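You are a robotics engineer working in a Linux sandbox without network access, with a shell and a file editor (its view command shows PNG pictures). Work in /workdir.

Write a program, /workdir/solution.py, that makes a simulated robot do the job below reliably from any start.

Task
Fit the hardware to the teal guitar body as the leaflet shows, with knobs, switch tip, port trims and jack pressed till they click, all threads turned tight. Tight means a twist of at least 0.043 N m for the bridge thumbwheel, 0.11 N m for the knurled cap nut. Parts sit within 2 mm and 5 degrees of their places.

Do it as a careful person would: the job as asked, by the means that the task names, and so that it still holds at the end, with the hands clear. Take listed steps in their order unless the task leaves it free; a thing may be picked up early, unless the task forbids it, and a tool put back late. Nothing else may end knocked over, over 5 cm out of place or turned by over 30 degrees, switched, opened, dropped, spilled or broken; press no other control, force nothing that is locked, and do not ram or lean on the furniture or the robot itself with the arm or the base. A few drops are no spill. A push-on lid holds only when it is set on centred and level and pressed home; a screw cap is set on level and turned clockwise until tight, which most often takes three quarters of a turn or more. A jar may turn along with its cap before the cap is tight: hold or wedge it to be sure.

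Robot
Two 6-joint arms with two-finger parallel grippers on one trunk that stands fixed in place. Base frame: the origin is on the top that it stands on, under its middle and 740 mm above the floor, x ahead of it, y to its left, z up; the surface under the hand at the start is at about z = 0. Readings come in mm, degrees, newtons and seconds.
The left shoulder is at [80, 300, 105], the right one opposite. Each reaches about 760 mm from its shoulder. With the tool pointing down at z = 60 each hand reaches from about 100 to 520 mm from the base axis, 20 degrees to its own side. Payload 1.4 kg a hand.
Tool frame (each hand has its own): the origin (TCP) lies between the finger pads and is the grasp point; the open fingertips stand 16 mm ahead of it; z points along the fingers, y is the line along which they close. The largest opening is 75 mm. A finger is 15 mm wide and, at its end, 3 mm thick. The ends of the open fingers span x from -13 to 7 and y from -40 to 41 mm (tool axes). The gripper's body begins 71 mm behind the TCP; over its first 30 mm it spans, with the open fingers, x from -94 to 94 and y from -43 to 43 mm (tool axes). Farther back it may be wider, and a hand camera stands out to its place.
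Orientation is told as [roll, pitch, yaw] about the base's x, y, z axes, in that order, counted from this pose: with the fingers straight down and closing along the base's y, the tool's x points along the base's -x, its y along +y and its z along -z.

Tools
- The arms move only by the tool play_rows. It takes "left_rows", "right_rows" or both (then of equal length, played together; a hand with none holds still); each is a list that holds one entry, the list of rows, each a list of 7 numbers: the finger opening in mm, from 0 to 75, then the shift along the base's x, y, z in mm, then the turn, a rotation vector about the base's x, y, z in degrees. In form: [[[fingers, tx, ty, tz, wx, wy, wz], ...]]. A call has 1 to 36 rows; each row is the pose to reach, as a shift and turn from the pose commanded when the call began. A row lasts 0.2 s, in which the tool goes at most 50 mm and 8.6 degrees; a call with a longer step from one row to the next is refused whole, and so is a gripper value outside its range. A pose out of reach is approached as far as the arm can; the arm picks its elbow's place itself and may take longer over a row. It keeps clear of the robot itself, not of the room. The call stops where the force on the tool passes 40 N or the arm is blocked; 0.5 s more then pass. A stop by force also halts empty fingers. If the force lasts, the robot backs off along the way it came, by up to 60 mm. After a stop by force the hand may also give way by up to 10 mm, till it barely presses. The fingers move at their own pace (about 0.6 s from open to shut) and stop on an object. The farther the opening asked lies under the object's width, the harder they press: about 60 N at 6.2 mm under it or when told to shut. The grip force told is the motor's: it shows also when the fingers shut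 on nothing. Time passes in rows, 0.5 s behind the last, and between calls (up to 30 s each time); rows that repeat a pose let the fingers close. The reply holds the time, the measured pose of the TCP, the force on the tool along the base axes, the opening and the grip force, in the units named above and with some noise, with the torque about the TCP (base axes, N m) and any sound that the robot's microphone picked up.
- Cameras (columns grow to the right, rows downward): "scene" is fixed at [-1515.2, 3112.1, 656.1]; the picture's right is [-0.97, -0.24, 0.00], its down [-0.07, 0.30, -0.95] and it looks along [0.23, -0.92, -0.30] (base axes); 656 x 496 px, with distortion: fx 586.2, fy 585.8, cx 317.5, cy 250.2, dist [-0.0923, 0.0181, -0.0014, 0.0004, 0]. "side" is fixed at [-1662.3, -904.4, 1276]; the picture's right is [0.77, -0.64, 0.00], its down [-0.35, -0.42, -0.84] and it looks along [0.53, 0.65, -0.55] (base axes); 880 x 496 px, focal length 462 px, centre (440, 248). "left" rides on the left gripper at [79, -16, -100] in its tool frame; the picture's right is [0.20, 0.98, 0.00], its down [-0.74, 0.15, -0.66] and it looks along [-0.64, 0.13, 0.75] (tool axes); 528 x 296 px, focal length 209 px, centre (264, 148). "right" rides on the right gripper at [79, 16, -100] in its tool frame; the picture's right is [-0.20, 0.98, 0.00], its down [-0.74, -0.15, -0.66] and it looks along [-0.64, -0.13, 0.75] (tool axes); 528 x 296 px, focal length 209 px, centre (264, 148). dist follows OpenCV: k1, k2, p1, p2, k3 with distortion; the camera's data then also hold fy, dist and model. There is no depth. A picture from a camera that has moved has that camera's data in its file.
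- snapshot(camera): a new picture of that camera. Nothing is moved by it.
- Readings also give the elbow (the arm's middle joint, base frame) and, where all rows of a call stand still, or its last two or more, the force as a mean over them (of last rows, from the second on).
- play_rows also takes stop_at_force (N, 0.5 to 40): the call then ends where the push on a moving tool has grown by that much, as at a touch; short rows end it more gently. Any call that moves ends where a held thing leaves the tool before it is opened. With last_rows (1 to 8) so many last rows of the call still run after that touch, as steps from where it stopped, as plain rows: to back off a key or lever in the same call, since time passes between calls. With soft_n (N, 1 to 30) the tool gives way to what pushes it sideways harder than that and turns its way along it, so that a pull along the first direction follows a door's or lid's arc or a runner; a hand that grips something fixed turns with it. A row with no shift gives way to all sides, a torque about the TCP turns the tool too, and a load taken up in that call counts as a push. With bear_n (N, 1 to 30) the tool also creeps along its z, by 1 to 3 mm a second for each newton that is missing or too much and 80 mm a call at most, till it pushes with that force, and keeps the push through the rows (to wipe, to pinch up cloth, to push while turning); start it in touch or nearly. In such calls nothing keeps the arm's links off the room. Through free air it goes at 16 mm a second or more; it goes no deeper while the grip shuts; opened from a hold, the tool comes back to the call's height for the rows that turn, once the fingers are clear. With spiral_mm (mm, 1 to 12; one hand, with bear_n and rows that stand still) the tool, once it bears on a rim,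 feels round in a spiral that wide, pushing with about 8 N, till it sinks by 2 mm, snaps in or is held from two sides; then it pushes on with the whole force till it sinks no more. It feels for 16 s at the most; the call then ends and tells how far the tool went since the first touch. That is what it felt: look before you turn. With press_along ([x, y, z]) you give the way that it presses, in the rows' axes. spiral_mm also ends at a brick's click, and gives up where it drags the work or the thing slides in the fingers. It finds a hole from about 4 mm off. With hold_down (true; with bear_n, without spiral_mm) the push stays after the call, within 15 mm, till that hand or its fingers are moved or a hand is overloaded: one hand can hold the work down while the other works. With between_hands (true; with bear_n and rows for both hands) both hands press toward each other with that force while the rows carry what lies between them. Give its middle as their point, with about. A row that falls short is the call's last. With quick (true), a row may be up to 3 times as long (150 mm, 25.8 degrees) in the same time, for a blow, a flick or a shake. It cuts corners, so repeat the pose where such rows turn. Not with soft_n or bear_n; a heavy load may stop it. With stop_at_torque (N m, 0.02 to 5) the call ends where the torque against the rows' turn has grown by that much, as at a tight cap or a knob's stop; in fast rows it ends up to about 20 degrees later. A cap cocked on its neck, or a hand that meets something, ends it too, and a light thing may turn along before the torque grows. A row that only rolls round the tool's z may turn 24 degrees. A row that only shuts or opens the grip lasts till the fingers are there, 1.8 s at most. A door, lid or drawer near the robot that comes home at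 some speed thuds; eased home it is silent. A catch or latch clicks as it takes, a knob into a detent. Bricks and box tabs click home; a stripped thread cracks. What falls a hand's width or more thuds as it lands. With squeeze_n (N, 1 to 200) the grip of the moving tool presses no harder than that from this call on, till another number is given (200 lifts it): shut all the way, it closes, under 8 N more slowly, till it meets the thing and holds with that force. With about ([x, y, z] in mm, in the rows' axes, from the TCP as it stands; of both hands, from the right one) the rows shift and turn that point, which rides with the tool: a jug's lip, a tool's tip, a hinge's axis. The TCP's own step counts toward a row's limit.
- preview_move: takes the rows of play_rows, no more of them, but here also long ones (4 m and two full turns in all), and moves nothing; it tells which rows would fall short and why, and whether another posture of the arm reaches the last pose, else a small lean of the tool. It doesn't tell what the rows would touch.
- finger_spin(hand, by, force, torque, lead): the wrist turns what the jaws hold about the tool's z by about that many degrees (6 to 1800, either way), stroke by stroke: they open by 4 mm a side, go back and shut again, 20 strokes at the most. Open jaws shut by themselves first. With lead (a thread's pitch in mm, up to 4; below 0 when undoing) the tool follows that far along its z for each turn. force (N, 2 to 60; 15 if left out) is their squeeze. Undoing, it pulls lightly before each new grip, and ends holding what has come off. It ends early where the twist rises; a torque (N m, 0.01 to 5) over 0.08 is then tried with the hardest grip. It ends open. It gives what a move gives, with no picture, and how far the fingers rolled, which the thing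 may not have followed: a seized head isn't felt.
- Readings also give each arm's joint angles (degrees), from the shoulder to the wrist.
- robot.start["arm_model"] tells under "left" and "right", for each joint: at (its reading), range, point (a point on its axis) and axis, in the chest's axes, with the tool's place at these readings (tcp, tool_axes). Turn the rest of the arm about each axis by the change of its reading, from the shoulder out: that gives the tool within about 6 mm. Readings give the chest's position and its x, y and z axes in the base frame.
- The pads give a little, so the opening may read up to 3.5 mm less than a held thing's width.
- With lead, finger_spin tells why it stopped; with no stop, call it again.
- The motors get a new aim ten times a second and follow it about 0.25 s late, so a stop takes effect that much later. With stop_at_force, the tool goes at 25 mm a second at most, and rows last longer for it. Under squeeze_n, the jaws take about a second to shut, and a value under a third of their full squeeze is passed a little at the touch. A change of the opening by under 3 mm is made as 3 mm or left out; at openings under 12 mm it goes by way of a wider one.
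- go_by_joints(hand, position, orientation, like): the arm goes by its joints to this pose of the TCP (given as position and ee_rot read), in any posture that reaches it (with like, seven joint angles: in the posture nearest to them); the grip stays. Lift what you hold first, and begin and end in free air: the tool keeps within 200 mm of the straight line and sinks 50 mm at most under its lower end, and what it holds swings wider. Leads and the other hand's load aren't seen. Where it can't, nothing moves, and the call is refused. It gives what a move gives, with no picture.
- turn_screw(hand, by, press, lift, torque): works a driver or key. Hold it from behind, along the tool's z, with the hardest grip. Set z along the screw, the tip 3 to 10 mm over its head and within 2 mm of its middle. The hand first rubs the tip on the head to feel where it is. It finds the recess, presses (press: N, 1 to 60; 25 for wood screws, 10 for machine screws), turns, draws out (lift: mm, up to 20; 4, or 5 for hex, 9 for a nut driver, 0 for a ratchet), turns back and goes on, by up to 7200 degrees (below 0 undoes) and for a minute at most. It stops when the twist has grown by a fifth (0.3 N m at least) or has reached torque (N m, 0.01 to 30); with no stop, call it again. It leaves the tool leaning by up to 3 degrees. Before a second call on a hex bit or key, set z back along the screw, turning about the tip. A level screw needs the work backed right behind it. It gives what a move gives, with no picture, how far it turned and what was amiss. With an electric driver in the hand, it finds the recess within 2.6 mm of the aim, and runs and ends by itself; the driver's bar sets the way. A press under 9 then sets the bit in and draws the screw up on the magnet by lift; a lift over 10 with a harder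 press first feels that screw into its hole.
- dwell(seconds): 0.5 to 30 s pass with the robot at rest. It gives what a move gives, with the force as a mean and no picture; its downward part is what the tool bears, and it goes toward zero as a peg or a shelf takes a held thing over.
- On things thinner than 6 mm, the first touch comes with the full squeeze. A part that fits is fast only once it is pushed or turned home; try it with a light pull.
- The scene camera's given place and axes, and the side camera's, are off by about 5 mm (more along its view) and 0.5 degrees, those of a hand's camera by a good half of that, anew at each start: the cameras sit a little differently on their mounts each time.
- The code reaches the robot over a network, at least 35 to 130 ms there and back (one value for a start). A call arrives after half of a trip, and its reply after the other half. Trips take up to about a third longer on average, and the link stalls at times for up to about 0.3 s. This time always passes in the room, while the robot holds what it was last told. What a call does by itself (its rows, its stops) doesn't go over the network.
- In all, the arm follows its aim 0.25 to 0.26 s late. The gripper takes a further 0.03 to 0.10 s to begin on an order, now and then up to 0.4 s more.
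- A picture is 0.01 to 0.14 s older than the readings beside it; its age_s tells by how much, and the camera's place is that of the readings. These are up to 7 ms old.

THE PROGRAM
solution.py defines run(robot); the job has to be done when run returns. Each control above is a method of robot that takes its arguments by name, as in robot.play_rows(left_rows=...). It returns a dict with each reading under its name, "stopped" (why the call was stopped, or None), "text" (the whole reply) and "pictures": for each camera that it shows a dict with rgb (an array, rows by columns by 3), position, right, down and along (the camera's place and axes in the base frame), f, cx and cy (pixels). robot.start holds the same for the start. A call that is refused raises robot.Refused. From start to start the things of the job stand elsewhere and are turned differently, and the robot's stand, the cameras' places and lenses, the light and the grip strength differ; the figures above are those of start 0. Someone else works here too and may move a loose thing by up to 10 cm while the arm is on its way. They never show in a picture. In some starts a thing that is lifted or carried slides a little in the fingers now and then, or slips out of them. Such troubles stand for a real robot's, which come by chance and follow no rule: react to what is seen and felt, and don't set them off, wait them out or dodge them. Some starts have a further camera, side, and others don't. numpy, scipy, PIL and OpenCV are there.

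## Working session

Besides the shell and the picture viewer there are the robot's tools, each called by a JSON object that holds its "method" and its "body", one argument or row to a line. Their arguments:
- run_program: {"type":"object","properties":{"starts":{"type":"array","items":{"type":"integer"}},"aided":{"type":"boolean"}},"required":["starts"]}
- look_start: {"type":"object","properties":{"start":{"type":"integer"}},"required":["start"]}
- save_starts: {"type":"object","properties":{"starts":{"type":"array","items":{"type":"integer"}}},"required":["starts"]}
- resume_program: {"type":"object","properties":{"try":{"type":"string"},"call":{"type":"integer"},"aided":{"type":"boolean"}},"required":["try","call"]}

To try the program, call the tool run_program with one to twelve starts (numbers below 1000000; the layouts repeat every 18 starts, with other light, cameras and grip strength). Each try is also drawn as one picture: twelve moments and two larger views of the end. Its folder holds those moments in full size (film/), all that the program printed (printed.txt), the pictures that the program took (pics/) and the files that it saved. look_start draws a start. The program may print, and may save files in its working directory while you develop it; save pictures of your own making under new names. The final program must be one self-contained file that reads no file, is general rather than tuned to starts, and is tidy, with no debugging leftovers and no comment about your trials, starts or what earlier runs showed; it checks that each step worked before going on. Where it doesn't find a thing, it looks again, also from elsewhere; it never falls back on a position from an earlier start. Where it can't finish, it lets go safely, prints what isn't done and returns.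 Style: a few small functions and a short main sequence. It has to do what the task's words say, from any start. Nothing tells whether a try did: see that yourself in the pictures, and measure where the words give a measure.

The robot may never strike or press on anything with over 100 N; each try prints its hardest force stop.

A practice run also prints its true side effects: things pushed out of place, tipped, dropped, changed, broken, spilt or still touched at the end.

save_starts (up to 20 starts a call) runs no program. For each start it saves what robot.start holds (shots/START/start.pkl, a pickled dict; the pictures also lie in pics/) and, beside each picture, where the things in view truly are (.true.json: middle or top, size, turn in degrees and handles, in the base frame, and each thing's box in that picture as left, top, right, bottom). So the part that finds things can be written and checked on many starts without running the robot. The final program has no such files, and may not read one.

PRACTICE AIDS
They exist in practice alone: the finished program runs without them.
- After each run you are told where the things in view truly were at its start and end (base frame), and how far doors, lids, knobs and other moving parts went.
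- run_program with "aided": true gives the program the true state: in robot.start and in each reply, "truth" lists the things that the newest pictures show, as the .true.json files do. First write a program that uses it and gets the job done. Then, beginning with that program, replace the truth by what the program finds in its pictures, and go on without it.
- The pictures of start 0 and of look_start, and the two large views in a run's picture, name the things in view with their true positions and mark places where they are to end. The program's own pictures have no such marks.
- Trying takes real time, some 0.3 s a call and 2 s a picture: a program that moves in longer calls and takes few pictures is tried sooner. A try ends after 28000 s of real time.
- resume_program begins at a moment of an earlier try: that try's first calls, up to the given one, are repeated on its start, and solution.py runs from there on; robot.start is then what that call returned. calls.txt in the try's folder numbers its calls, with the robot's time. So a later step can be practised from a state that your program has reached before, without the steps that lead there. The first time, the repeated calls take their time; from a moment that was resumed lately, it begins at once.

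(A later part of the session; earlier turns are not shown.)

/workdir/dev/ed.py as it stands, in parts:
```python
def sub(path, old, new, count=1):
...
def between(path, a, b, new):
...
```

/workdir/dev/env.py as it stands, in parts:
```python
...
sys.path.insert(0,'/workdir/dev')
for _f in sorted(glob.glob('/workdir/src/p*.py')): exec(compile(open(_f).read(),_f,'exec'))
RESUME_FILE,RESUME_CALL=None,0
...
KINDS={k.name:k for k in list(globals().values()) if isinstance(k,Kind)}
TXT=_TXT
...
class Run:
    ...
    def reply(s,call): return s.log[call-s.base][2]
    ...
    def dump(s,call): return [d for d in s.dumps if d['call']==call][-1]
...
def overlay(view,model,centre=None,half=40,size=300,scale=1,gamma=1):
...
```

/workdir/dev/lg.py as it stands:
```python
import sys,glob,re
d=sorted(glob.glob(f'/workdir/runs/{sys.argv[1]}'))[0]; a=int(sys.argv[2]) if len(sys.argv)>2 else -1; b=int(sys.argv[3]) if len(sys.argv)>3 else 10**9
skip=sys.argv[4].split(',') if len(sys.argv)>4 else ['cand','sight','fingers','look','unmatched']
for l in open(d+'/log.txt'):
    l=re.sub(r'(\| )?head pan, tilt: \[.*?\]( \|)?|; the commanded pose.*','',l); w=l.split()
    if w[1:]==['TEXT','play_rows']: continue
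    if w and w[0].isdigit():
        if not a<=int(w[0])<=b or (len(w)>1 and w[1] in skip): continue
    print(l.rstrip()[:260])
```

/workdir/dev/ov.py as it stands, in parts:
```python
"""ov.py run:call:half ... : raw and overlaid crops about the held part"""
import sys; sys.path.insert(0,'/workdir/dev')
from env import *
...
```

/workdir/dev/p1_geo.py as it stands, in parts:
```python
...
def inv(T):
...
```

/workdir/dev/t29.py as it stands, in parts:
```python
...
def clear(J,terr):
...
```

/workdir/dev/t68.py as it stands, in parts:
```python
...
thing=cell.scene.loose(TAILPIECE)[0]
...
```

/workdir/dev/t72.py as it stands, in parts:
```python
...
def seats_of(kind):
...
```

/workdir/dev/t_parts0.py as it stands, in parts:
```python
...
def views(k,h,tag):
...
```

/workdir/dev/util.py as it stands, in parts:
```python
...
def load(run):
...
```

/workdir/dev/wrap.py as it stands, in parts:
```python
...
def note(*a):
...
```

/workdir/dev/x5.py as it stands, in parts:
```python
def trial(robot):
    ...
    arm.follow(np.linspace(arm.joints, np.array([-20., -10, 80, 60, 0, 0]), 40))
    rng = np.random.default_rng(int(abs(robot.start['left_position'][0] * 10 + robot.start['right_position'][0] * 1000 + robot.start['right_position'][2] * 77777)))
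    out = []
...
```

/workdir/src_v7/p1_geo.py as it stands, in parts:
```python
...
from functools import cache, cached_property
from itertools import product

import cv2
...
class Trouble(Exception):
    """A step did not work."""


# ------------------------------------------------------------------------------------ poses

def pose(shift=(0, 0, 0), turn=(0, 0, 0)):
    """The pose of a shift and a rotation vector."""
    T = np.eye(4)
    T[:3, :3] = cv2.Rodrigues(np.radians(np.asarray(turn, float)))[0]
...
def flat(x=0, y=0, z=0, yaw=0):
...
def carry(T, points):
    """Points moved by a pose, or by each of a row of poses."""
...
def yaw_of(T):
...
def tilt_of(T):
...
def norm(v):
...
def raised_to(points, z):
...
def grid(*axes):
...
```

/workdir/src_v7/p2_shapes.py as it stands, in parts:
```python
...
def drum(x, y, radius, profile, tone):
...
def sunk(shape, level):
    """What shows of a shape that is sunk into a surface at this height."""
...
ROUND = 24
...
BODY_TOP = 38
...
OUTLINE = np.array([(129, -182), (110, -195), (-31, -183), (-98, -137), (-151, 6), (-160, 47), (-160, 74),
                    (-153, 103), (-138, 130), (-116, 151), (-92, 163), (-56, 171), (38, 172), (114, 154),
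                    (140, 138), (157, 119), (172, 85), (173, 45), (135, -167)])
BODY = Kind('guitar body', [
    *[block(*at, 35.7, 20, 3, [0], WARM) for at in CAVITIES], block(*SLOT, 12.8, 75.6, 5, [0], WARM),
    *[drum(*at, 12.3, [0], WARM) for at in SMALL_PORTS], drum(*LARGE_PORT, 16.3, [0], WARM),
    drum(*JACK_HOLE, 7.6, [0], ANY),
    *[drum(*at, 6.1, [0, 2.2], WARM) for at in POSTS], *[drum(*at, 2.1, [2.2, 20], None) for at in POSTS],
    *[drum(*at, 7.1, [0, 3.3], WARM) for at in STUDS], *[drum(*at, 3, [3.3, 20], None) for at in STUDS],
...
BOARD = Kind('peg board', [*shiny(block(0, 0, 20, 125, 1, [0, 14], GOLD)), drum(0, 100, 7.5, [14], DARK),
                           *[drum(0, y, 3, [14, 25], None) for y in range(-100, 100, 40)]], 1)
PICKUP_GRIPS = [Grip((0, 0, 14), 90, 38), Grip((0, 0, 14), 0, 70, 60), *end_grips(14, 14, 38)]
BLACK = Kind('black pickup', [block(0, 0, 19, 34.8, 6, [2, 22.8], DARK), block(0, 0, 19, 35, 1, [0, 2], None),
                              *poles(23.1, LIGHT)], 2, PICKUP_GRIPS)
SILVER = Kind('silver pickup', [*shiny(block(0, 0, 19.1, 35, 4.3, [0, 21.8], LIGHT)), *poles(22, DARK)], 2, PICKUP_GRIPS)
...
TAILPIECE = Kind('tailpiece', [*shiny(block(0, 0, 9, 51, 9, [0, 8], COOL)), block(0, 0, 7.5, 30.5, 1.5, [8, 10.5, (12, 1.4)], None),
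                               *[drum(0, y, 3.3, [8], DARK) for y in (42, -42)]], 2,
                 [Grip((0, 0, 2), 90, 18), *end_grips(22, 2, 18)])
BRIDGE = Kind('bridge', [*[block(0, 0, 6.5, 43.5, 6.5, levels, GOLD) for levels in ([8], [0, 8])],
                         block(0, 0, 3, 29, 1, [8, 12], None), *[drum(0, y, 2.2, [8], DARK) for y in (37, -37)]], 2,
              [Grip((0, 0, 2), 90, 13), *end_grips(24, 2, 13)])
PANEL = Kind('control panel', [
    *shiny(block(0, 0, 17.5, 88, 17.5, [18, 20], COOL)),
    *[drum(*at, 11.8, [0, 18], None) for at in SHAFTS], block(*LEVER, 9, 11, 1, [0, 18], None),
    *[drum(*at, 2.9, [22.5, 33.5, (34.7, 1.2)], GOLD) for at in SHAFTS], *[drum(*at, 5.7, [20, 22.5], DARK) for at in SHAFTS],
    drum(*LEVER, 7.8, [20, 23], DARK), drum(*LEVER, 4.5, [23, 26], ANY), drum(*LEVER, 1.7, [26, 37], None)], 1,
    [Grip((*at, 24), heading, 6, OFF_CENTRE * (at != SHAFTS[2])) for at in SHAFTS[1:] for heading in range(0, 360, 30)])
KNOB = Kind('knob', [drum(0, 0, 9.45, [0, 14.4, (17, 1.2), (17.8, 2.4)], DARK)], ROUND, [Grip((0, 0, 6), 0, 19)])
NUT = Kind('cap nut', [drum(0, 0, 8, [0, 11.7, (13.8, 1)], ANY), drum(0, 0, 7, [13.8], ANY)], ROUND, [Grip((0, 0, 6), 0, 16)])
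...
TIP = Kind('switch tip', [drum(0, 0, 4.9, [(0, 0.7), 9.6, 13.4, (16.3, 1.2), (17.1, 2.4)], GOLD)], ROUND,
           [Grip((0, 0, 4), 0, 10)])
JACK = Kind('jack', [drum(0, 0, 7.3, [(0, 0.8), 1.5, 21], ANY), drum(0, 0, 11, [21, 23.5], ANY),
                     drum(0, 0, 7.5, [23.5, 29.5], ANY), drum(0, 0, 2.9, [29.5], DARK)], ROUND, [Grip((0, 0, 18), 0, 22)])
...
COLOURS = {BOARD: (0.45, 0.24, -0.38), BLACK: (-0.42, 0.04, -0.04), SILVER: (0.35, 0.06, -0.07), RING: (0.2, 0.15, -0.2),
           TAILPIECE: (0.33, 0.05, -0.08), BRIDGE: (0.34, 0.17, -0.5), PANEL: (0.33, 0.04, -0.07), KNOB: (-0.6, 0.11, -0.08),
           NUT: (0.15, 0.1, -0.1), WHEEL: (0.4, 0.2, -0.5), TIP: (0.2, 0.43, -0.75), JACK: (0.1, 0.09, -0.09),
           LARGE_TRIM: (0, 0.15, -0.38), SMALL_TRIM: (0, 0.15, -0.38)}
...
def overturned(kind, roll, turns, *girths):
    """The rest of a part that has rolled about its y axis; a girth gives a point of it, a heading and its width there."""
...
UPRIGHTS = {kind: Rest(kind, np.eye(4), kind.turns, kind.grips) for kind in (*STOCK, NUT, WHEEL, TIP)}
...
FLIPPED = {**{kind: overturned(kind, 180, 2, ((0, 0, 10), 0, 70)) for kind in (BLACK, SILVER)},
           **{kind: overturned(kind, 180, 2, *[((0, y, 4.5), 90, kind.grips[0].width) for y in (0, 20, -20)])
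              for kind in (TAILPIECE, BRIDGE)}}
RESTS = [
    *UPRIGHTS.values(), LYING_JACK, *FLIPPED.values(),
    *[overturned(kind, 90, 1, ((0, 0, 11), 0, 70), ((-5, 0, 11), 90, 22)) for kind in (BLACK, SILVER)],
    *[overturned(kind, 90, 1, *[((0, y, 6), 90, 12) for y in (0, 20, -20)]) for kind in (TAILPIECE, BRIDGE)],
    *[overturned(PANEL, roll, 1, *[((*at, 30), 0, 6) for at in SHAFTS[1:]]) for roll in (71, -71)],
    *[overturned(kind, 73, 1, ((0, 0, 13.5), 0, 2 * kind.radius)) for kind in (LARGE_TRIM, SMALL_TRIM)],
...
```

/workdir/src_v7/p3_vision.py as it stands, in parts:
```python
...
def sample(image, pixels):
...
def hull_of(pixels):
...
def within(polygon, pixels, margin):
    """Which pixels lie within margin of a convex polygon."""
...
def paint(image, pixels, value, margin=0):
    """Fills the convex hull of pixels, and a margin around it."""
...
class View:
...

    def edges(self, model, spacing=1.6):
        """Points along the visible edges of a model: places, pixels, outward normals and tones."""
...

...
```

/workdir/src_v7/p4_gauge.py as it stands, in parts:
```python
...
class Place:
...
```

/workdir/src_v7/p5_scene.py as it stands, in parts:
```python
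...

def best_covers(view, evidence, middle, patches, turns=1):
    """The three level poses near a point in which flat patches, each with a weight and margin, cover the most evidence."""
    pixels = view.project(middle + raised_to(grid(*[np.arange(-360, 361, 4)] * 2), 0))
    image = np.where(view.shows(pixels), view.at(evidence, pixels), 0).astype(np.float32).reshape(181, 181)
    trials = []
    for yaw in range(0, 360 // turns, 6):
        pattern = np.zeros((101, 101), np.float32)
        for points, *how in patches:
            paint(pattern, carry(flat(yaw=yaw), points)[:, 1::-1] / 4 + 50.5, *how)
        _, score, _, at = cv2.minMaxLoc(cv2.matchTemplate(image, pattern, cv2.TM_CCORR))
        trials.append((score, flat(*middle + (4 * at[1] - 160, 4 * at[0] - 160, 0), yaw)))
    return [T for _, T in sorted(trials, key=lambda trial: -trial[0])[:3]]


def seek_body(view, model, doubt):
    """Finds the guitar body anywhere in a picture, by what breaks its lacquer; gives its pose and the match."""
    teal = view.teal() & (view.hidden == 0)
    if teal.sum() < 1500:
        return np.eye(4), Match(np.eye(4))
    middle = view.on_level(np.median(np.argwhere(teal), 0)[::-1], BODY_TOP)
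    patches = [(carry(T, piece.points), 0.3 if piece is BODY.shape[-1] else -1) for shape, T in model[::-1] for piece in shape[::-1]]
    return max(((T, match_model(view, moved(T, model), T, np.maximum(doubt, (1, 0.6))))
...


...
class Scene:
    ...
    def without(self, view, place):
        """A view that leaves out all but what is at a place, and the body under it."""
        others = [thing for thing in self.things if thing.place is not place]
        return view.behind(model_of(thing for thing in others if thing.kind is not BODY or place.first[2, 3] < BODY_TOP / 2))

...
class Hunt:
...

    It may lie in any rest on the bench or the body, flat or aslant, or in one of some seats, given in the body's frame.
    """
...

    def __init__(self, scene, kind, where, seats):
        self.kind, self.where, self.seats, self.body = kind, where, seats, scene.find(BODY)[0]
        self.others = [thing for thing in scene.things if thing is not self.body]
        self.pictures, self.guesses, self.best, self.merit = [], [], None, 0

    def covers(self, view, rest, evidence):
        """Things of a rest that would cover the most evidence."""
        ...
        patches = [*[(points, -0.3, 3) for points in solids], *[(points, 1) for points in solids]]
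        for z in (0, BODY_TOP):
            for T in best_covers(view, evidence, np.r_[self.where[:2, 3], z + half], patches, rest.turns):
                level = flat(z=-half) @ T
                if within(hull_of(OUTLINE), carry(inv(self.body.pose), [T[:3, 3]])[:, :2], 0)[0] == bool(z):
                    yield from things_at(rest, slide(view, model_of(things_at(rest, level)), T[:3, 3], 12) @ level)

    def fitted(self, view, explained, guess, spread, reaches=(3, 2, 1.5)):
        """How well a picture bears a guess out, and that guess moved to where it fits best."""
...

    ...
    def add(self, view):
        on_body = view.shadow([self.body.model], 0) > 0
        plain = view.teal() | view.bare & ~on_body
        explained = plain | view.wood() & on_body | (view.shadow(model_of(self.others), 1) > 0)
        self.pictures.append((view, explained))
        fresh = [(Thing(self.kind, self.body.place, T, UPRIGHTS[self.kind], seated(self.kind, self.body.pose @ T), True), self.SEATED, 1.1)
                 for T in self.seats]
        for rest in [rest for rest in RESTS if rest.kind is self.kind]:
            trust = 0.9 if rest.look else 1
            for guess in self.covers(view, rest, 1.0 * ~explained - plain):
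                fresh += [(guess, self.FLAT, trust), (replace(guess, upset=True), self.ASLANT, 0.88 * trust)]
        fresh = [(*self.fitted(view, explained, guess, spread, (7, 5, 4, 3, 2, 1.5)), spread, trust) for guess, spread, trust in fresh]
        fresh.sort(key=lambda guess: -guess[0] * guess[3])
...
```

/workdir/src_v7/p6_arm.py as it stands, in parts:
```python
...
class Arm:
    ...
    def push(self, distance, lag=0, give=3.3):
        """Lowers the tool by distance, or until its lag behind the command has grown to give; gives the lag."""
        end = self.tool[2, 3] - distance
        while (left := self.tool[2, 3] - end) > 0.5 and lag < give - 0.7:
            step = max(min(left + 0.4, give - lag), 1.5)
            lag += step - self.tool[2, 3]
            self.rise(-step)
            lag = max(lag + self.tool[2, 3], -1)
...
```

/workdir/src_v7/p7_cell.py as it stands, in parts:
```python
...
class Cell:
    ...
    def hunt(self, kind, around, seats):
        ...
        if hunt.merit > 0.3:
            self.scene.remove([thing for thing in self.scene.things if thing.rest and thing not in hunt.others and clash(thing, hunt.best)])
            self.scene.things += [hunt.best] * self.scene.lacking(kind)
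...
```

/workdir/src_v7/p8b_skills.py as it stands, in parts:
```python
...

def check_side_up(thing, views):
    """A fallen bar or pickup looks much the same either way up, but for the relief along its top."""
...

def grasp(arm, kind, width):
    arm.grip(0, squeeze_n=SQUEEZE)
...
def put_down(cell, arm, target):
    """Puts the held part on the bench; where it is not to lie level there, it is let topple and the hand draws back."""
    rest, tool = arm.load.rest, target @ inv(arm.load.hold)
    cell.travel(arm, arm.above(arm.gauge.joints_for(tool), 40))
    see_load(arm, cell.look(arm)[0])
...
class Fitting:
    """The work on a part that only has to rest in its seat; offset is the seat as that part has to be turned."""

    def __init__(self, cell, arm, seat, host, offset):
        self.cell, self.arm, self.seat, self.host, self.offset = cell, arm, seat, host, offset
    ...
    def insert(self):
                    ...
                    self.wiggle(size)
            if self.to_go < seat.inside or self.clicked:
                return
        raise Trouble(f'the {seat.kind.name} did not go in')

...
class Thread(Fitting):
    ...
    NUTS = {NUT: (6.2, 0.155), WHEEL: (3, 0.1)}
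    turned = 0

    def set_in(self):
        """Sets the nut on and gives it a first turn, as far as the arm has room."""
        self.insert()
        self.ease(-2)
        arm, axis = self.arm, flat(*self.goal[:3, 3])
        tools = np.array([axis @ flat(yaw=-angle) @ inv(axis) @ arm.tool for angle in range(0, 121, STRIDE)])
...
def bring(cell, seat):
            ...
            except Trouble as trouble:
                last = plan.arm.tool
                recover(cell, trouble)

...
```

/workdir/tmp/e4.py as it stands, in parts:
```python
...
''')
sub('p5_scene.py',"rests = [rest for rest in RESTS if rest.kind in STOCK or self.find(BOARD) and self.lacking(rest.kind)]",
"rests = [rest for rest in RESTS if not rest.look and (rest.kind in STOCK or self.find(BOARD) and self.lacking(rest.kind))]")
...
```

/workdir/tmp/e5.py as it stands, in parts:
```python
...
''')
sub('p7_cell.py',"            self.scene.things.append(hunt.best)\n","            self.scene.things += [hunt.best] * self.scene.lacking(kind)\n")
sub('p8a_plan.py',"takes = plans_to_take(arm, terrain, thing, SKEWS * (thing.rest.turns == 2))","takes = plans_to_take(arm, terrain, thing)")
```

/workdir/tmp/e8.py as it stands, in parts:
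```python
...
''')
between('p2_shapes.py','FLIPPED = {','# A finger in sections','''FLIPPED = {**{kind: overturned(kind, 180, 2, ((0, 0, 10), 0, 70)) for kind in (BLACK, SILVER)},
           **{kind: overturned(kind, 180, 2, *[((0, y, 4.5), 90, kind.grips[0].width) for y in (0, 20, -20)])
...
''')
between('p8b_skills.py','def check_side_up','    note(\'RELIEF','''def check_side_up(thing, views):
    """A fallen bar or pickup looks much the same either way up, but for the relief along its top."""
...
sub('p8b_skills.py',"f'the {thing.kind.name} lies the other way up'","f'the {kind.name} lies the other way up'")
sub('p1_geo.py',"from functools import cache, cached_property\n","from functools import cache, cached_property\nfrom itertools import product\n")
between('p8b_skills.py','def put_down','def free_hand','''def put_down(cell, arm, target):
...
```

```bash
cd /workdir; cat dev/ed.py; cat > dev/e6.py <<'E'
import sys; sys.path.insert(0,'/workdir/dev')
from ed import *
# push: a stall with next to no force may be the joints' friction
sub('p6_arm.py','''        """Lowers the tool by distance, or until its lag behind the command has grown to give; gives the lag."""
        end = self.tool[2, 3] - distance
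        while (left := self.tool[2, 3] - end) > 0.5 and lag < give - 0.7:''','''        """Lowers the tool by distance, or until its lag behind the command has grown to give; gives the lag.

        With hardly any force a lag may be the joints' friction alone, so it has to grow farther then.
        """
        end = self.tool[2, 3] - distance
        while (left := self.tool[2, 3] - end) > 0.5 and lag < give + (0.4 if self.force[2] < 3 else -0.7):''')
# too deep
sub('p8b_skills.py','''            if self.to_go < seat.inside or self.clicked:
                return
        raise Trouble(f'the {seat.kind.name} did not go in')''','''            if self.to_go < self.deepest:   # then the rim was mistaken
                self.rim, arm.load.felt = seat.entry + 3, False
            elif self.to_go < seat.inside or self.clicked:
                return
        raise Misfit(f'the {seat.kind.name} did not go in')''')
sub('p8b_skills.py','''is the seat as that part has to be turned."""
''','''is the seat as that part has to be turned."""
    deepest = -np.inf
''')
sub('p8b_skills.py','''    turned = 0

''','''    turned = 0

    @property
    def deepest(self):
        return self.NUTS[self.seat.kind][0] - 1.6

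''')
sub('p1_geo.py','''    """A step did not work."""
''','''    """A step did not work."""
    weight = 0


class Misfit(Trouble):
    """A part did not go into its seat in many tries."""
    weight = 4
''')
sub('p8b_skills.py','''                last = plan.arm.tool
''','''                last, patience = plan.arm.tool, patience - trouble.weight
''')
sub('p1_geo.py','''    """A step did not work."""
''','''    """A step did not work; weight tells how much that speaks against trying it again."""
''')
# small round parts
sub('p2_shapes.py','''              for kind in (TAILPIECE, BRIDGE)}}
''','''              for kind in (TAILPIECE, BRIDGE)},
           NUT: overturned(NUT, 180, ROUND, ((0, 0, 5), 0, 16))}
''')
sub('p2_shapes.py','''    *[overturned(PANEL, roll''','''    *[overturned(kind, 90, 1, ((-1, 0, 0.6 * kind.height), 0, kind.grips[0].width)) for kind in (NUT, KNOB, TIP)],
    *[overturned(PANEL, roll''')
between('p8b_skills.py','def check_side_up','def grasp(','''def shows_relief(view, kind, level):
    """Whether the top of a bar or pickup shows the relief of its upper side."""
    relief = 0
    for x in (9.5, -9.5) if kind in (BLACK, SILVER) else (0,):
        lines = grid((x - 2, x, x + 2), np.linspace(-0.68, 0.68, 60) * kind.radius, [kind.height - 1])
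        pixels = view.project(carry(level, lines)).reshape(3, 60, 2)
        profile = np.where(view.shows(pixels).all(0), sample(view.colour, pixels)[..., 0].mean(0), np.nan)
        relief = np.nanmax([relief, *abs(profile[4:] - 2 * profile[2:-2] + profile[:-4])])
    note('RELIEF', kind.name, relief)  # dev
    return relief > 0.2


def shows_bore(view, kind, level):
    """Whether the top of a round part is much darker in its middle than around that."""
    middle, around = (np.median(view.at(view.colour, view.project(carry(level, drum(0, 0, radius, [kind.height], None).points)))[:, 0])
                      for radius in (1, 5))
    note('BORE', kind.name, around - middle)  # dev
    return around - middle > 0.35


def check_side_up(thing, views):
    """Some fallen parts have much the same outline either way up."""
    kind, level = thing.kind, thing.pose @ inv(thing.rest.pose)
    upright = not shows_bore(views[-1], kind, level) if kind is NUT else any(shows_relief(view, kind, level) for view in views)
    right, wrong = [UPRIGHTS[kind], FLIPPED[kind]][::1 if upright else -1]
    if thing.rest is wrong:
        thing.offset, thing.rest, thing.upset = inv(thing.place.pose) @ level @ right.pose, right, True
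        raise Trouble(f'the {kind.name} lies the other way up')


''')
sub('p1_geo.py','from itertools import product\n','')
sub('p8b_skills.py','''    rest, tool = arm.load.rest, target @ inv(arm.load.hold)
''','''    rest, tool = UPRIGHTS[arm.load.kind] if tilt_of(target) < 6 else arm.load.rest, target @ inv(arm.load.hold)
''')
# the board as a ground
sub('p2_shapes.py','''PICKUP_GRIPS = [''','''GROUNDS = {BODY: (BODY_TOP, OUTLINE), BOARD: (14, grid((-20, 20), (-125, 125)))}   # the tops that a part may fall on
PICKUP_GRIPS = [''')
sub('p5_scene.py','''        """A view that leaves out all but what is at a place, and the body under it."""
        others = [thing for thing in self.things if thing.place is not place]
        return view.behind(model_of(thing for thing in others if thing.kind is not BODY or place.first[2, 3] < BODY_TOP / 2))''','''        """A view that leaves out all but what is at a place, and the ground under it."""
        under = [kind for kind, (top, _) in GROUNDS.items() if abs(top - place.first[2, 3]) < 11]
        return view.behind(model_of(thing for thing in self.things if thing.place is not place and thing.kind not in under))''')
sub('p5_scene.py','''    It may lie in any rest on the bench or the body, flat or aslant, or in one of some seats, given in the body's frame.''',
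'''    It may lie in any rest on the bench, the body or the board, flat or aslant, or in one of some seats in the body's frame.''')
sub('p5_scene.py','''        self.others = [thing for thing in scene.things if thing is not self.body]
''','''        self.known, self.boards = list(scene.things), scene.find(BOARD)
''')
sub('p7_cell.py','not in hunt.others','not in hunt.known')
sub('p5_scene.py','''    def covers(self, view, rest, evidence):''','''    def ground_under(self, T):
        return max(top * within(hull_of(outline), carry(inv(ground.pose), [T[:3, 3]])[:, :2], 0)[0]
                   for ground in (self.body, *self.boards) for top, outline in [GROUNDS[ground.kind]])

    def covers(self, view, rest, evidence):''')
sub('p5_scene.py','''        for z in (0, BODY_TOP):
''','''        for z in (0, *[top for top, _ in GROUNDS.values()]):
''')
sub('p5_scene.py','''if within(hull_of(OUTLINE), carry(inv(self.body.pose), [T[:3, 3]])[:, :2], 0)[0] == bool(z):''','''if self.ground_under(T) == z:''')
sub('p5_scene.py','''        on_body = view.shadow([self.body.model], 0) > 0
        plain = view.teal() | view.bare & ~on_body
        explained = plain | view.wood() & on_body | (view.shadow(model_of(self.others), 1) > 0)
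''','''        on_body, on_board = (view.shadow(model_of(grounds), 0) > 0 for grounds in ([self.body], self.boards))
        plain = view.teal() | view.bare & ~on_body
        others = view.shadow(model_of(thing for thing in self.known if thing.kind not in GROUNDS), 1) > 0
        explained = plain | view.wood() & on_body | view.pine() & on_board | others
''')
sub('p3_vision.py','''    def edges(self, model''','''    def pine(self):
        return norm(self.colour[..., 1:] - COLOURS[BOARD][1:]) < 0.16

    def edges(self, model''')
E
python3 dev/e6.py; grep -n "product\|Hunt(" src/*.py; python3 dev/lg.py 032_start123 1150 1260 cand,sight,fingers,look,unmatched,judged,focus | cut -c1-170 | head -40; cat runs/032_start123/printed.txt | tail -20; ls runs/032_start123
```

```text
def sub(path, old, new, count=1):
    path='/workdir/src/'+path if not path.startswith('/') else path
    s=open(path).read(); assert s.count(old)>=1,(path,old); open(path,'w').write(s.replace(old,new,count))
def between(path, a, b, new):
    path='/workdir/src/'+path
    s=open(path).read(); i=s.index(a); j=s.index(b,i) if b else len(s); open(path,'w').write(s[:i]+new+s[j:])
src/p7_cell.py:151:        hunt = Hunt(self.scene, kind, around, seats)
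1152 load False 0.78 97 [-0.53 -0.23 -0.00 0.01 -0.07 0.07]
1154 push 3.30 left 10.6 lag -0.10 [1.00 0.60 0.50]
1155 push 3.40 left 8.71 lag 1.41 [-0.90 -0.60 4.60]
1156 push 1.89 left 8.12 lag 2.71 [1.80 0.30 8.30]
1158 put down [430.5 -118.5 7.22] 80.5 [0.70 -0.20 0.60]
1159 PLAN jack left 118.5 True 39.0 41.5 [430.6 -117.4 7.22] 35 80.5 0.00
1168 at grasp [-0.22 0.01 0.53 -0.05 -0.31 0.12]
1169 gripped 20.5 22 [1.90 -2.80 -0.10]
1171 TEXT play_rows stopped in row 6 (left hand): the held thing left the tool
1171 PRINT Mishap: the left arm was stopped: stopped in row 6 (left hand): the held thing left the tool
1189 HUNT jack 8 0.20 [560.4 -11.8 7.22] 80.5 80.5 False
1215 HUNT jack 8 0.19 [558.9 18.1 9.05] 86.7 80.5 True
FAILED no jack was found
calls.txt
ck0069.pkl
ck0114.pkl
ck0172.pkl
ck0215.pkl
ck0277.pkl
ck0325.pkl
ck0457.pkl
ck0623.pkl
ck0720.pkl
ck0820.pkl
ck0858.pkl
ck0897.pkl
ck0940.pkl
ck0981.pkl
ck1026.pkl
ck1080.pkl
ck1141.pkl
ck1313.pkl
ck1373.pkl
ck1434.pkl
ck1502.pkl
film
film.png
log.pkl
log.txt
pics
printed.txt
solution.py
```

```bash
cd /workdir; cat > dev/t78.py <<'E'
import sys; sys.path.insert(0,'/workdir/dev')
from env import *
from t72 import seats_of
ims=[]
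for a in sys.argv[1:]:
    run,c0,c1,name=a.split(':'); kind=[k for n,k in KINDS.items() if name in n][0]; R=Run(run); H=None; vs=[]
    for d in [d for d in R.dumps if int(c0)<=d['call']<=int(c1)]:
        v=R.view(d)
        if not H:
            sc=Scene([]); sc.things=[Thing(KINDS[n],Place(T),np.eye(4),None,None if lv is None else sunk(KINDS[n].shape,lv)) for n,T,loose,lv in d['things'] if not(loose and n==kind.name)]
            w=[x for x in R.dumps if x['call']<int(c0)][-1]['tool']
            l=[x for x in R.log[:int(c0)-R.base] if x[0]=='play_rows']
            H=Hunt(sc,kind,d['tool'] if 0 else flat(*eval(os.environ['W'])),seats_of(kind)[:1])
        t0=time.time(); TXT.clear(); H.add(v); f=H.best; vs.append(v)
        print(d['call'],'m%.2f'%H.merit,f.pose[:3,3],'t%.0f r%.0f'%(tilt_of(f.pose),tilt_of(f.rest.pose)),'yaw %.0f'%yaw_of(f.pose@inv(f.rest.pose)),[round(g[0],2) for g in H.guesses[:8]],'%.1fs'%(time.time()-t0),flush=True)
    for v in vs[:8]:
        ims.append(cv2.resize(overlay(v,[f.model],f.pose[:3,3],35,300),(300,300)))
ims+=[ims[0]*0]*(-len(ims)%4)
cv2.imwrite('/workdir/tmp/v.png',np.vstack([np.hstack(ims[k:k+4]) for k in range(0,len(ims),4)])[:,:,::-1])
E
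python3 - <<'E'
import sys; sys.path.insert(0,'/workdir/dev')
from env import *
R=Run('032_start123'); r=R.reply(1171); print(r['left_position']); d=R.dump(1173); print([(n,T[:3,3].round()) for n,T,l,_ in d['things'] if l])
E
W="(450,0,0)" python3 dev/t78.py 032_start123:1172:1189:jack; python3 dev/lg.py 032_start125 1015 1080 cand,sight,fingers,look,unmatched,judged | cut -c1-170 | head -40
```

```text
[416.9, -39.1, 171.0]
[('small port trim', array([453., 539.,   0.])), ('small port trim', array([303., 451.,   0.])), ('large port trim', array([499., 675.,   0.])), ('peg board', array([ 346., -201.,   -0.]))]
1173 m0.09 [559.16  15.61   7.22] t81 r80 yaw -94 [np.float64(0.09), np.float64(0.08), np.float64(0.06), np.float64(0.04), np.float64(0.04), np.float64(0.04), np.float64(0.03), np.float64(0.02)] 0.6s
1175 m0.15 [559.16  15.61   7.22] t81 r80 yaw -94 [np.float64(0.15), np.float64(0.14), np.float64(0.07), np.float64(0.07), np.float64(0.06), np.float64(0.05), np.float64(0.04), np.float64(0.04)] 0.8s
1177 m0.18 [559.16  15.61   7.22] t81 r80 yaw -94 [np.float64(0.18), np.float64(0.17), np.float64(0.08), np.float64(0.08), np.float64(0.08), np.float64(0.07), np.float64(0.05), np.float64(0.05)] 1.0s
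1179 m0.19 [559.16  15.61   7.22] t81 r80 yaw -94 [np.float64(0.19), np.float64(0.17), np.float64(0.11), np.float64(0.1), np.float64(0.1), np.float64(0.1), np.float64(0.01), np.float64(0.01)] 1.1s
1181 m0.20 [559.16  15.61   7.22] t81 r80 yaw -94 [np.float64(0.2), np.float64(0.18), np.float64(0.17), np.float64(0.16), np.float64(0.13), np.float64(0.12), np.float64(0.12), np.float64(0.11)] 1.4s
1183 m0.22 [559.16  15.61   7.22] t81 r80 yaw -94 [np.float64(0.22), np.float64(0.19), np.float64(0.18), np.float64(0.17), np.float64(0.15), np.float64(0.14), np.float64(0.14), np.float64(0.12)] 1.8s
1185 m0.22 [559.16  15.61   7.22] t81 r80 yaw -94 [np.float64(0.22), np.float64(0.19), np.float64(0.18), np.float64(0.17), np.float64(0.15), np.float64(0.14), np.float64(0.11), np.float64(0.1)] 1.9s
1187 m0.22 [559.16  15.61   7.22] t81 r80 yaw -94 [np.float64(0.22), np.float64(0.22), np.float64(0.21), np.float64(0.2), np.float64(0.18), np.float64(0.17), np.float64(0.16), np.float64(0.14)] 2.0s
1189 m0.23 [559.16  15.61   7.22] t81 r80 yaw -94 [np.float64(0.23), np.float64(0.22), np.float64(0.21), np.float64(0.2), np.float64(0.18), np.float64(0.17), np.float64(0.16), np.float64(0.16)] 2.1s
1015 push 1.59 left 3.88 lag 1.40 [1.10 0.60 3.80]
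1016 push 1.90 left 3.48 lag 2.90 [2.30 0.30 7.40]
1017 load True 0.52 530 [0.00 0.00 0.00 -0.00 -0.00 0.00]
1017 focus 0.81 614 [-0.15 -0.29 -0.58 0.02 -0.03 -0.07]
1017 TRY control panel 0 [0.00 0.00] [-1.43 -0.22 1.06 -0.22 -0.09 0.28] 18.0 [2.30 0.30 7.40]
1021 focus 0.76 1193 [-0.48 0.82 0.96 0.05 -0.26 0.19]
1021 INSPECT control panel 0.77 531 0.66 [0.23 -0.12 -0.37 0.66 -0.17 0.23]
1021 locate control panel 0.75 532 [-0.01 -0.09 -0.00 0.00 -0.00 -0.10]
1021 CHECKPOINT control panel real 2455 cpu 98
1021 PLAN switch tip right 21.5 True 10.0 10.0 [410.1 -309.1 19.9] 23 0.00 0.00
1026 focus 0.63 354 [-0.50 0.66 -0.24 -0.02 -0.11 0.17]
1028 at grasp [0.34 0.00 0.82 -0.01 -0.22 0.10]
1029 gripped 1.30 10 [0.00 -0.10 0.40]
1029 PRINT Mishap: the fingers did not close well on the switch tip.
1030 TEXT play_rows stopped in row 4 (right hand): the held thing left the tool
1036 island [440.0 -410.0] 1.00
1040 new jack [475.8 -379.2] -87.1 0.45
1056 HUNT switch tip 8 0.16 [422.2 -409.6 0.62] 17.7 0.00 True
```

View /workdir/tmp/v.png

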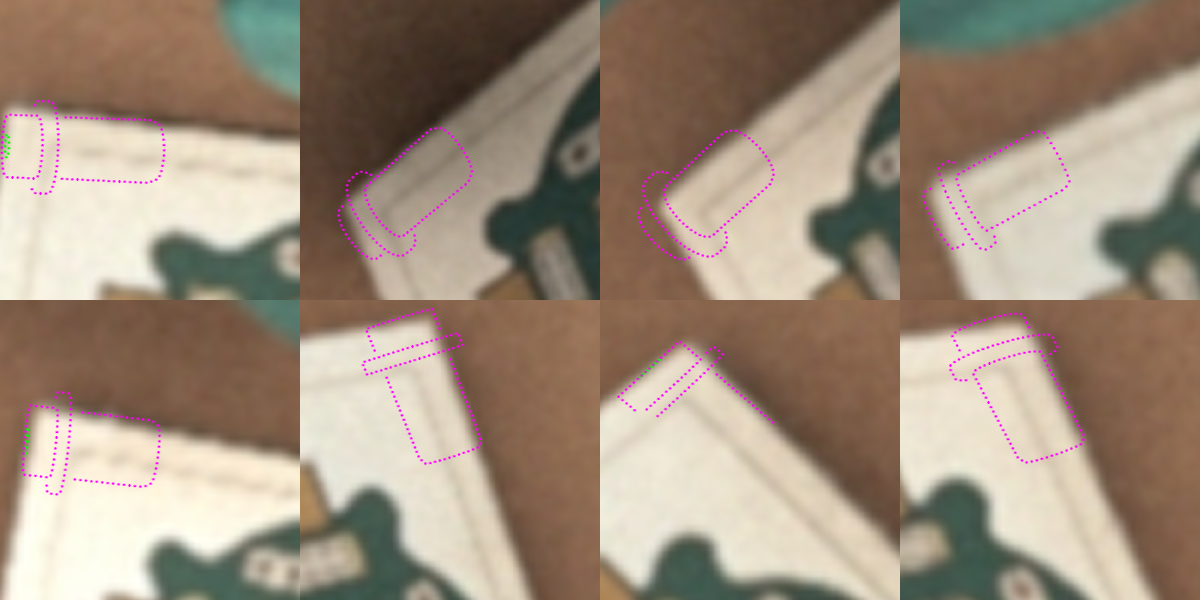

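```bash
cd /workdir; cat > dev/t79.py <<'E'
import sys; sys.path.insert(0,'/workdir/dev')
from env import *
R=Run(sys.argv[1]); ims=[]
for c in sys.argv[2:]:
    d=R.dump(int(c)); v=R.view(d)
    sc=Scene([]); sc.things=[Thing(KINDS[n],Place(T),np.eye(4),None,None if lv is None else sunk(KINDS[n].shape,lv)) for n,T,loose,lv in d['things']]
    H=Hunt(sc,JACK,flat(400,0,0),[]); H.add(v); e=H.pictures[0][1]
    im=v.rgb.clip(0,255).astype(np.uint8); m=im.copy(); m[~e&(v.hidden==0)]=(255,0,255)
    ims.append(np.hstack([im,m]))
cv2.imwrite('/workdir/tmp/v.png',cv2.resize(np.vstack(ims),None,fx=1.4,fy=1.4)[:,:,::-1])
E
python3 dev/t79.py 032_start123 1173 1179 1181
```

```text
(no output)
```

View /workdir/tmp/v.png

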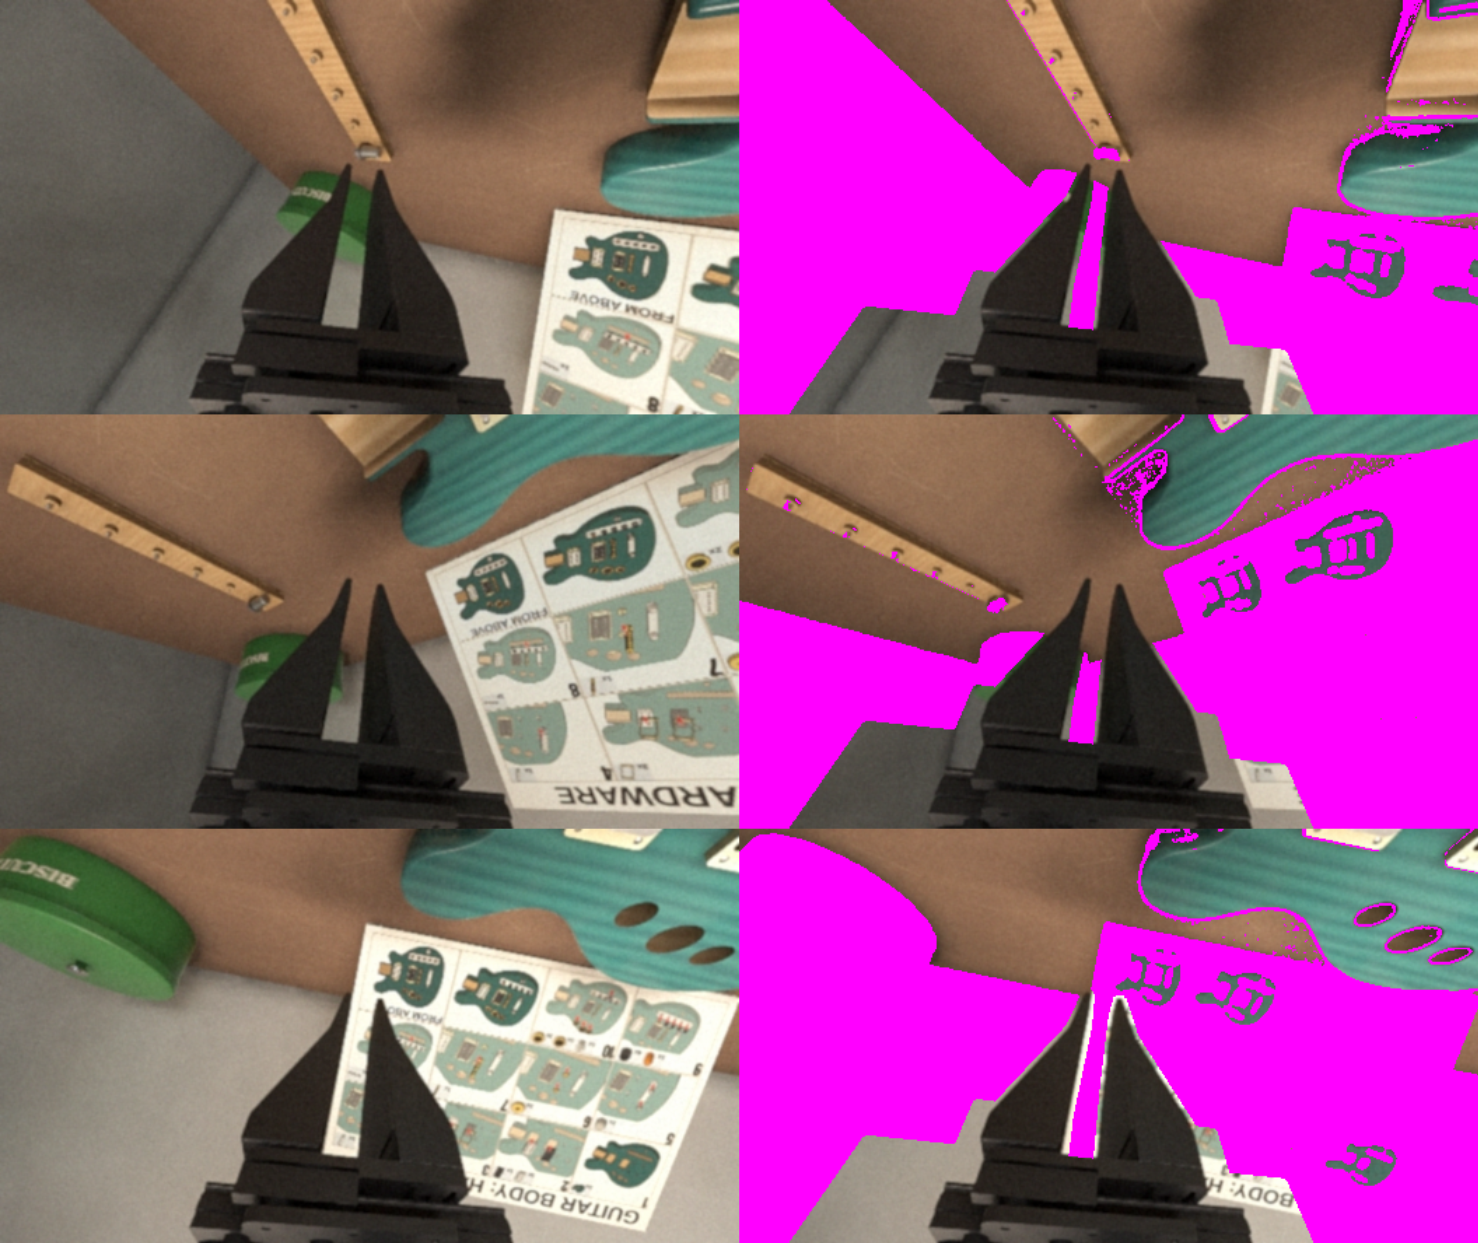

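```bash
cd /workdir; sed -i "s#glob.glob('/workdir/src/p\*.py')#glob.glob(os.environ.get('SRC','/workdir/src')+'/p*.py')#" dev/env.py; grep -l DROP runs/*/log.txt | tr '\n' ' '; cat > dev/e7.py <<'E'
import sys; sys.path.insert(0,'/workdir/dev')
from ed import *
between('p5_scene.py','def best_covers','def seek_body','''def best_covers(view, evidence, middle, patches, turns=1):
    """Level poses near a point in which flat patches, each with a weight and margin, cover the most evidence.

    The first three may lie in one place, the other two lie elsewhere.
    """
    pixels = view.project(middle + raised_to(grid(*[np.arange(-360, 361, 4)] * 2), 0))
    image = np.where(view.shows(pixels), view.at(evidence, pixels), 0).astype(np.float32).reshape(181, 181)
    half = min(int(max(norm(points[:, :2]).max() for points, *_ in patches) / 4) + 5, 50)
    patterns = np.zeros((len(range(0, 360 // turns, 6)), 2 * half + 1, 2 * half + 1), np.float32)
    for k, pattern in enumerate(patterns):
        for points, *how in patches:
            paint(pattern, carry(flat(yaw=6 * k), points)[:, 1::-1] / 4 + half + 0.5, *how)
    scores = np.array([cv2.matchTemplate(image, pattern, cv2.TM_CCORR) for pattern in patterns])
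    for count in range(5):
        k, *at = np.unravel_index(scores.argmax(), scores.shape)
        if scores.max() > 1 or not count:
            yield flat(*middle + (*4 * (np.array(at) + half - 90), 0), 6 * k)
        scores[(slice(None) if count == 2 else k, *[slice(max(index - 9, 0), index + 10) for index in at])] = -np.inf


''')
between('p5_scene.py','    def ground_under','    def fitted','''    def covers(self, view, rest, evidence, top):
        """Things of a rest on a ground of this height that would cover the most evidence."""
        solids, half = solids_of([(self.kind.shape, rest.pose)]), carry(rest.pose, self.kind.points)[:, 2].max() / 2
        patches = [*[(points, -0.3, 3) for points in solids], *[(points, 1) for points in solids]]
        for T in best_covers(view, evidence, np.r_[self.where[:2, 3], top + half], patches, rest.turns):
            level = flat(z=-half) @ T
            if top == max(z * within(hull_of(outline[:, :2]), T[None, :2, 3], 0)[0] for z, outline in self.grounds.items()):
                yield from things_at(rest, slide(view, model_of(things_at(rest, level)), T[:3, 3], 12) @ level)

    def evidence_on(self, view, evidence):
        """The evidence for each ground; on the bench, what is too wide for any part is none."""
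        shares = {top: np.zeros_like(view.hidden) for top in self.grounds}
        for top, outline in self.grounds.items():
            paint(shares[top], view.project(outline), 1, 12)
        width = int(np.clip(30 * view.f / view.camera[2, 3], 15, 40))
        foreign = ~view.bare & ~np.any(list(shares.values()), 0)
        shares[0] = 1 - cv2.morphologyEx(np.uint8(foreign), cv2.MORPH_OPEN, disc(width))
        return {top: evidence * share for top, share in shares.items()}

''')
sub('p5_scene.py','''        self.known, self.boards = list(scene.things), scene.find(BOARD)
''','''        self.known, self.boards = list(scene.things), scene.find(BOARD)
        self.grounds = {top: raised_to(carry(ground.pose, raised_to(outline, 0))[:, :2], top)
                        for ground in (self.body, *self.boards) for top, outline in [GROUNDS[ground.kind]]}
''')
sub('p5_scene.py','''        for rest in [rest for rest in RESTS if rest.kind is self.kind]:
            trust = 0.9 if rest.look else 1
            for guess in self.covers(view, rest, 1.0 * ~explained - plain):
                fresh += [(guess, self.FLAT, trust), (replace(guess, upset=True), self.ASLANT, 0.88 * trust)]
''','''        for top, evidence in self.evidence_on(view, 1.0 * ~explained - plain).items():
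            for guess in [guess for rest in RESTS if rest.kind is self.kind for guess in self.covers(view, rest, evidence, top)]:
                trust = 0.9 if guess.rest.look else 1
                fresh += [(guess, self.FLAT, trust), (replace(guess, upset=True), self.ASLANT, 0.88 * trust)]
''')
E
python3 dev/e7.py;  W="(417,-39,0)" python3 dev/t78.py 032_start123:1172:1189:jack | sed 's/np.float64//g'; cp tmp/v.png tmp/v1.png;  W="(410,-309,0)" python3 dev/t78.py 032_start125:1032:1056:tip | sed 's/np.float64//g'; python3 -c "
import cv2,numpy as np
cv2.imwrite('/workdir/tmp/v.png',np.vstack([cv2.imread('/workdir/tmp/v1.png'),cv2.imread('/workdir/tmp/v.png')]))"
```

```text
runs/027_start73/log.txt runs/027_start74/log.txt runs/027_start75/log.txt runs/027_start76/log.txt runs/027_start77/log.txt runs/027_start78/log.txt runs/027_start79/log.txt runs/027_start80/log.txt runs/028_start74/log.txt runs/028_start77/log.txt runs/028_start78/log.txt runs/028_start80/log.txt 1173 m0.09 [ 443.83 -215.91   21.22] t81 r80 yaw 102 [(0.09), (0.08), (0.08), (0.08), (0.08), (0.08), (0.07), (0.06)] 0.7s
1175 m0.19 [ 441.63 -224.44   21.22] t81 r80 yaw 85 [(0.19), (0.18), (0.17), (0.15), (0.15), (0.14), (0.14), (0.13)] 0.9s
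1177 m0.32 [ 442.67 -224.98   21.22] t81 r80 yaw 91 [(0.32), (0.3), (0.3), (0.28), (0.27), (0.27), (0.26), (0.25)] 1.1s
1179 m0.36 [ 442.56 -224.83   21.22] t81 r80 yaw 91 [(0.36), (0.36), (0.35), (0.35), (0.33), (0.33), (0.32), (0.32)] 1.3s
1181 m0.36 [ 440.97 -224.85   21.22] t80 r80 yaw 88 [(0.36), (0.36), (0.36), (0.35), (0.34), (0.32), (0.11), (0.11)] 1.2s
1183 m0.36 [ 442.68 -224.82   21.22] t81 r80 yaw 91 [(0.36), (0.36), (0.36), (0.36), (0.33), (0.32), (0.18), (0.17)] 1.2s
1185 m0.37 [ 444.47 -225.06   21.22] t80 r80 yaw 95 [(0.37), (0.37), (0.36), (0.35), (0.33), (0.32), (0.2), (0.19)] 1.3s
1187 m0.37 [ 444.57 -225.3    21.22] t80 r80 yaw 96 [(0.37), (0.36), (0.36), (0.36), (0.34), (0.32), (0.16), (0.15)] 1.2s
1189 m0.37 [ 444.73 -225.17   21.22] t80 r80 yaw 96 [(0.37), (0.37), (0.35), (0.35), (0.34), (0.34), (0.21), (0.2)] 1.4s
1032 m0.05 [ 418.17 -403.56    4.9 ] t90 r90 yaw -65 [(0.05), (0.05), (0.05), (0.04), (0.04), (0.04), (0.03), (0.03)] 0.3s
1034 m0.10 [ 418.36 -404.17    4.9 ] t90 r90 yaw -63 [(0.1), (0.09), (0.09), (0.08), (0.08), (0.08), (0.07), (0.06)] 0.4s
1036 m0.21 [ 426.69 -418.91    4.9 ] t90 r90 yaw 119 [(0.21), (0.19), (0.19), (0.18), (0.18), (0.18), (0.16), (0.15)] 0.5s
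1038 m0.26 [ 426.71 -418.44    4.9 ] t90 r90 yaw 119 [(0.26), (0.25), (0.24), (0.24), (0.24), (0.24), (0.24), (0.24)] 0.5s
1040 m0.28 [ 419.21 -404.09    4.9 ] t90 r90 yaw -62 [(0.28), (0.28), (0.28), (0.28), (0.27), (0.27), (0.27), (0.22)] 0.7s
1042 m0.31 [ 419.99 -403.8     4.9 ] t90 r90 yaw -63 [(0.31), (0.31), (0.31), (0.31), (0.31), (0.31), (0.31), (0.3)] 0.7s
1044 m0.32 [ 419.75 -403.72    4.9 ] t90 r90 yaw -61 [(0.32), (0.31), (0.31), (0.31), (0.3), (0.3), (0.14), (0.11)] 0.8s
1046 m0.32 [ 419.75 -403.67    4.9 ] t90 r90 yaw -62 [(0.32), (0.31), (0.31), (0.31), (0.31), (0.3), (0.3), (0.3)] 0.8s
1048 m0.32 [ 419.86 -403.86    4.9 ] t90 r90 yaw -61 [(0.32), (0.31), (0.31), (0.31), (0.31), (0.31), (0.31), (0.28)] 0.9s
1050 m0.32 [ 419.78 -403.66    4.9 ] t90 r90 yaw -62 [(0.32), (0.31), (0.31), (0.31), (0.3), (0.3), (0.3), (0.29)] 1.0s
1052 m0.35 [ 419.26 -404.34    4.9 ] t90 r90 yaw -60 [(0.35), (0.35), (0.35), (0.35), (0.35), (0.35), (0.34), (0.34)] 1.1s
1054 m0.35 [ 419.13 -404.63    4.9 ] t90 r90 yaw -61 [(0.35), (0.35), (0.34), (0.34), (0.34), (0.34), (0.34), (0.31)] 1.1s
1056 m0.35 [ 419.28 -404.58    4.9 ] t90 r90 yaw -61 [(0.35), (0.34), (0.34), (0.34), (0.34), (0.34), (0.3), (0.27)] 1.3s
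```

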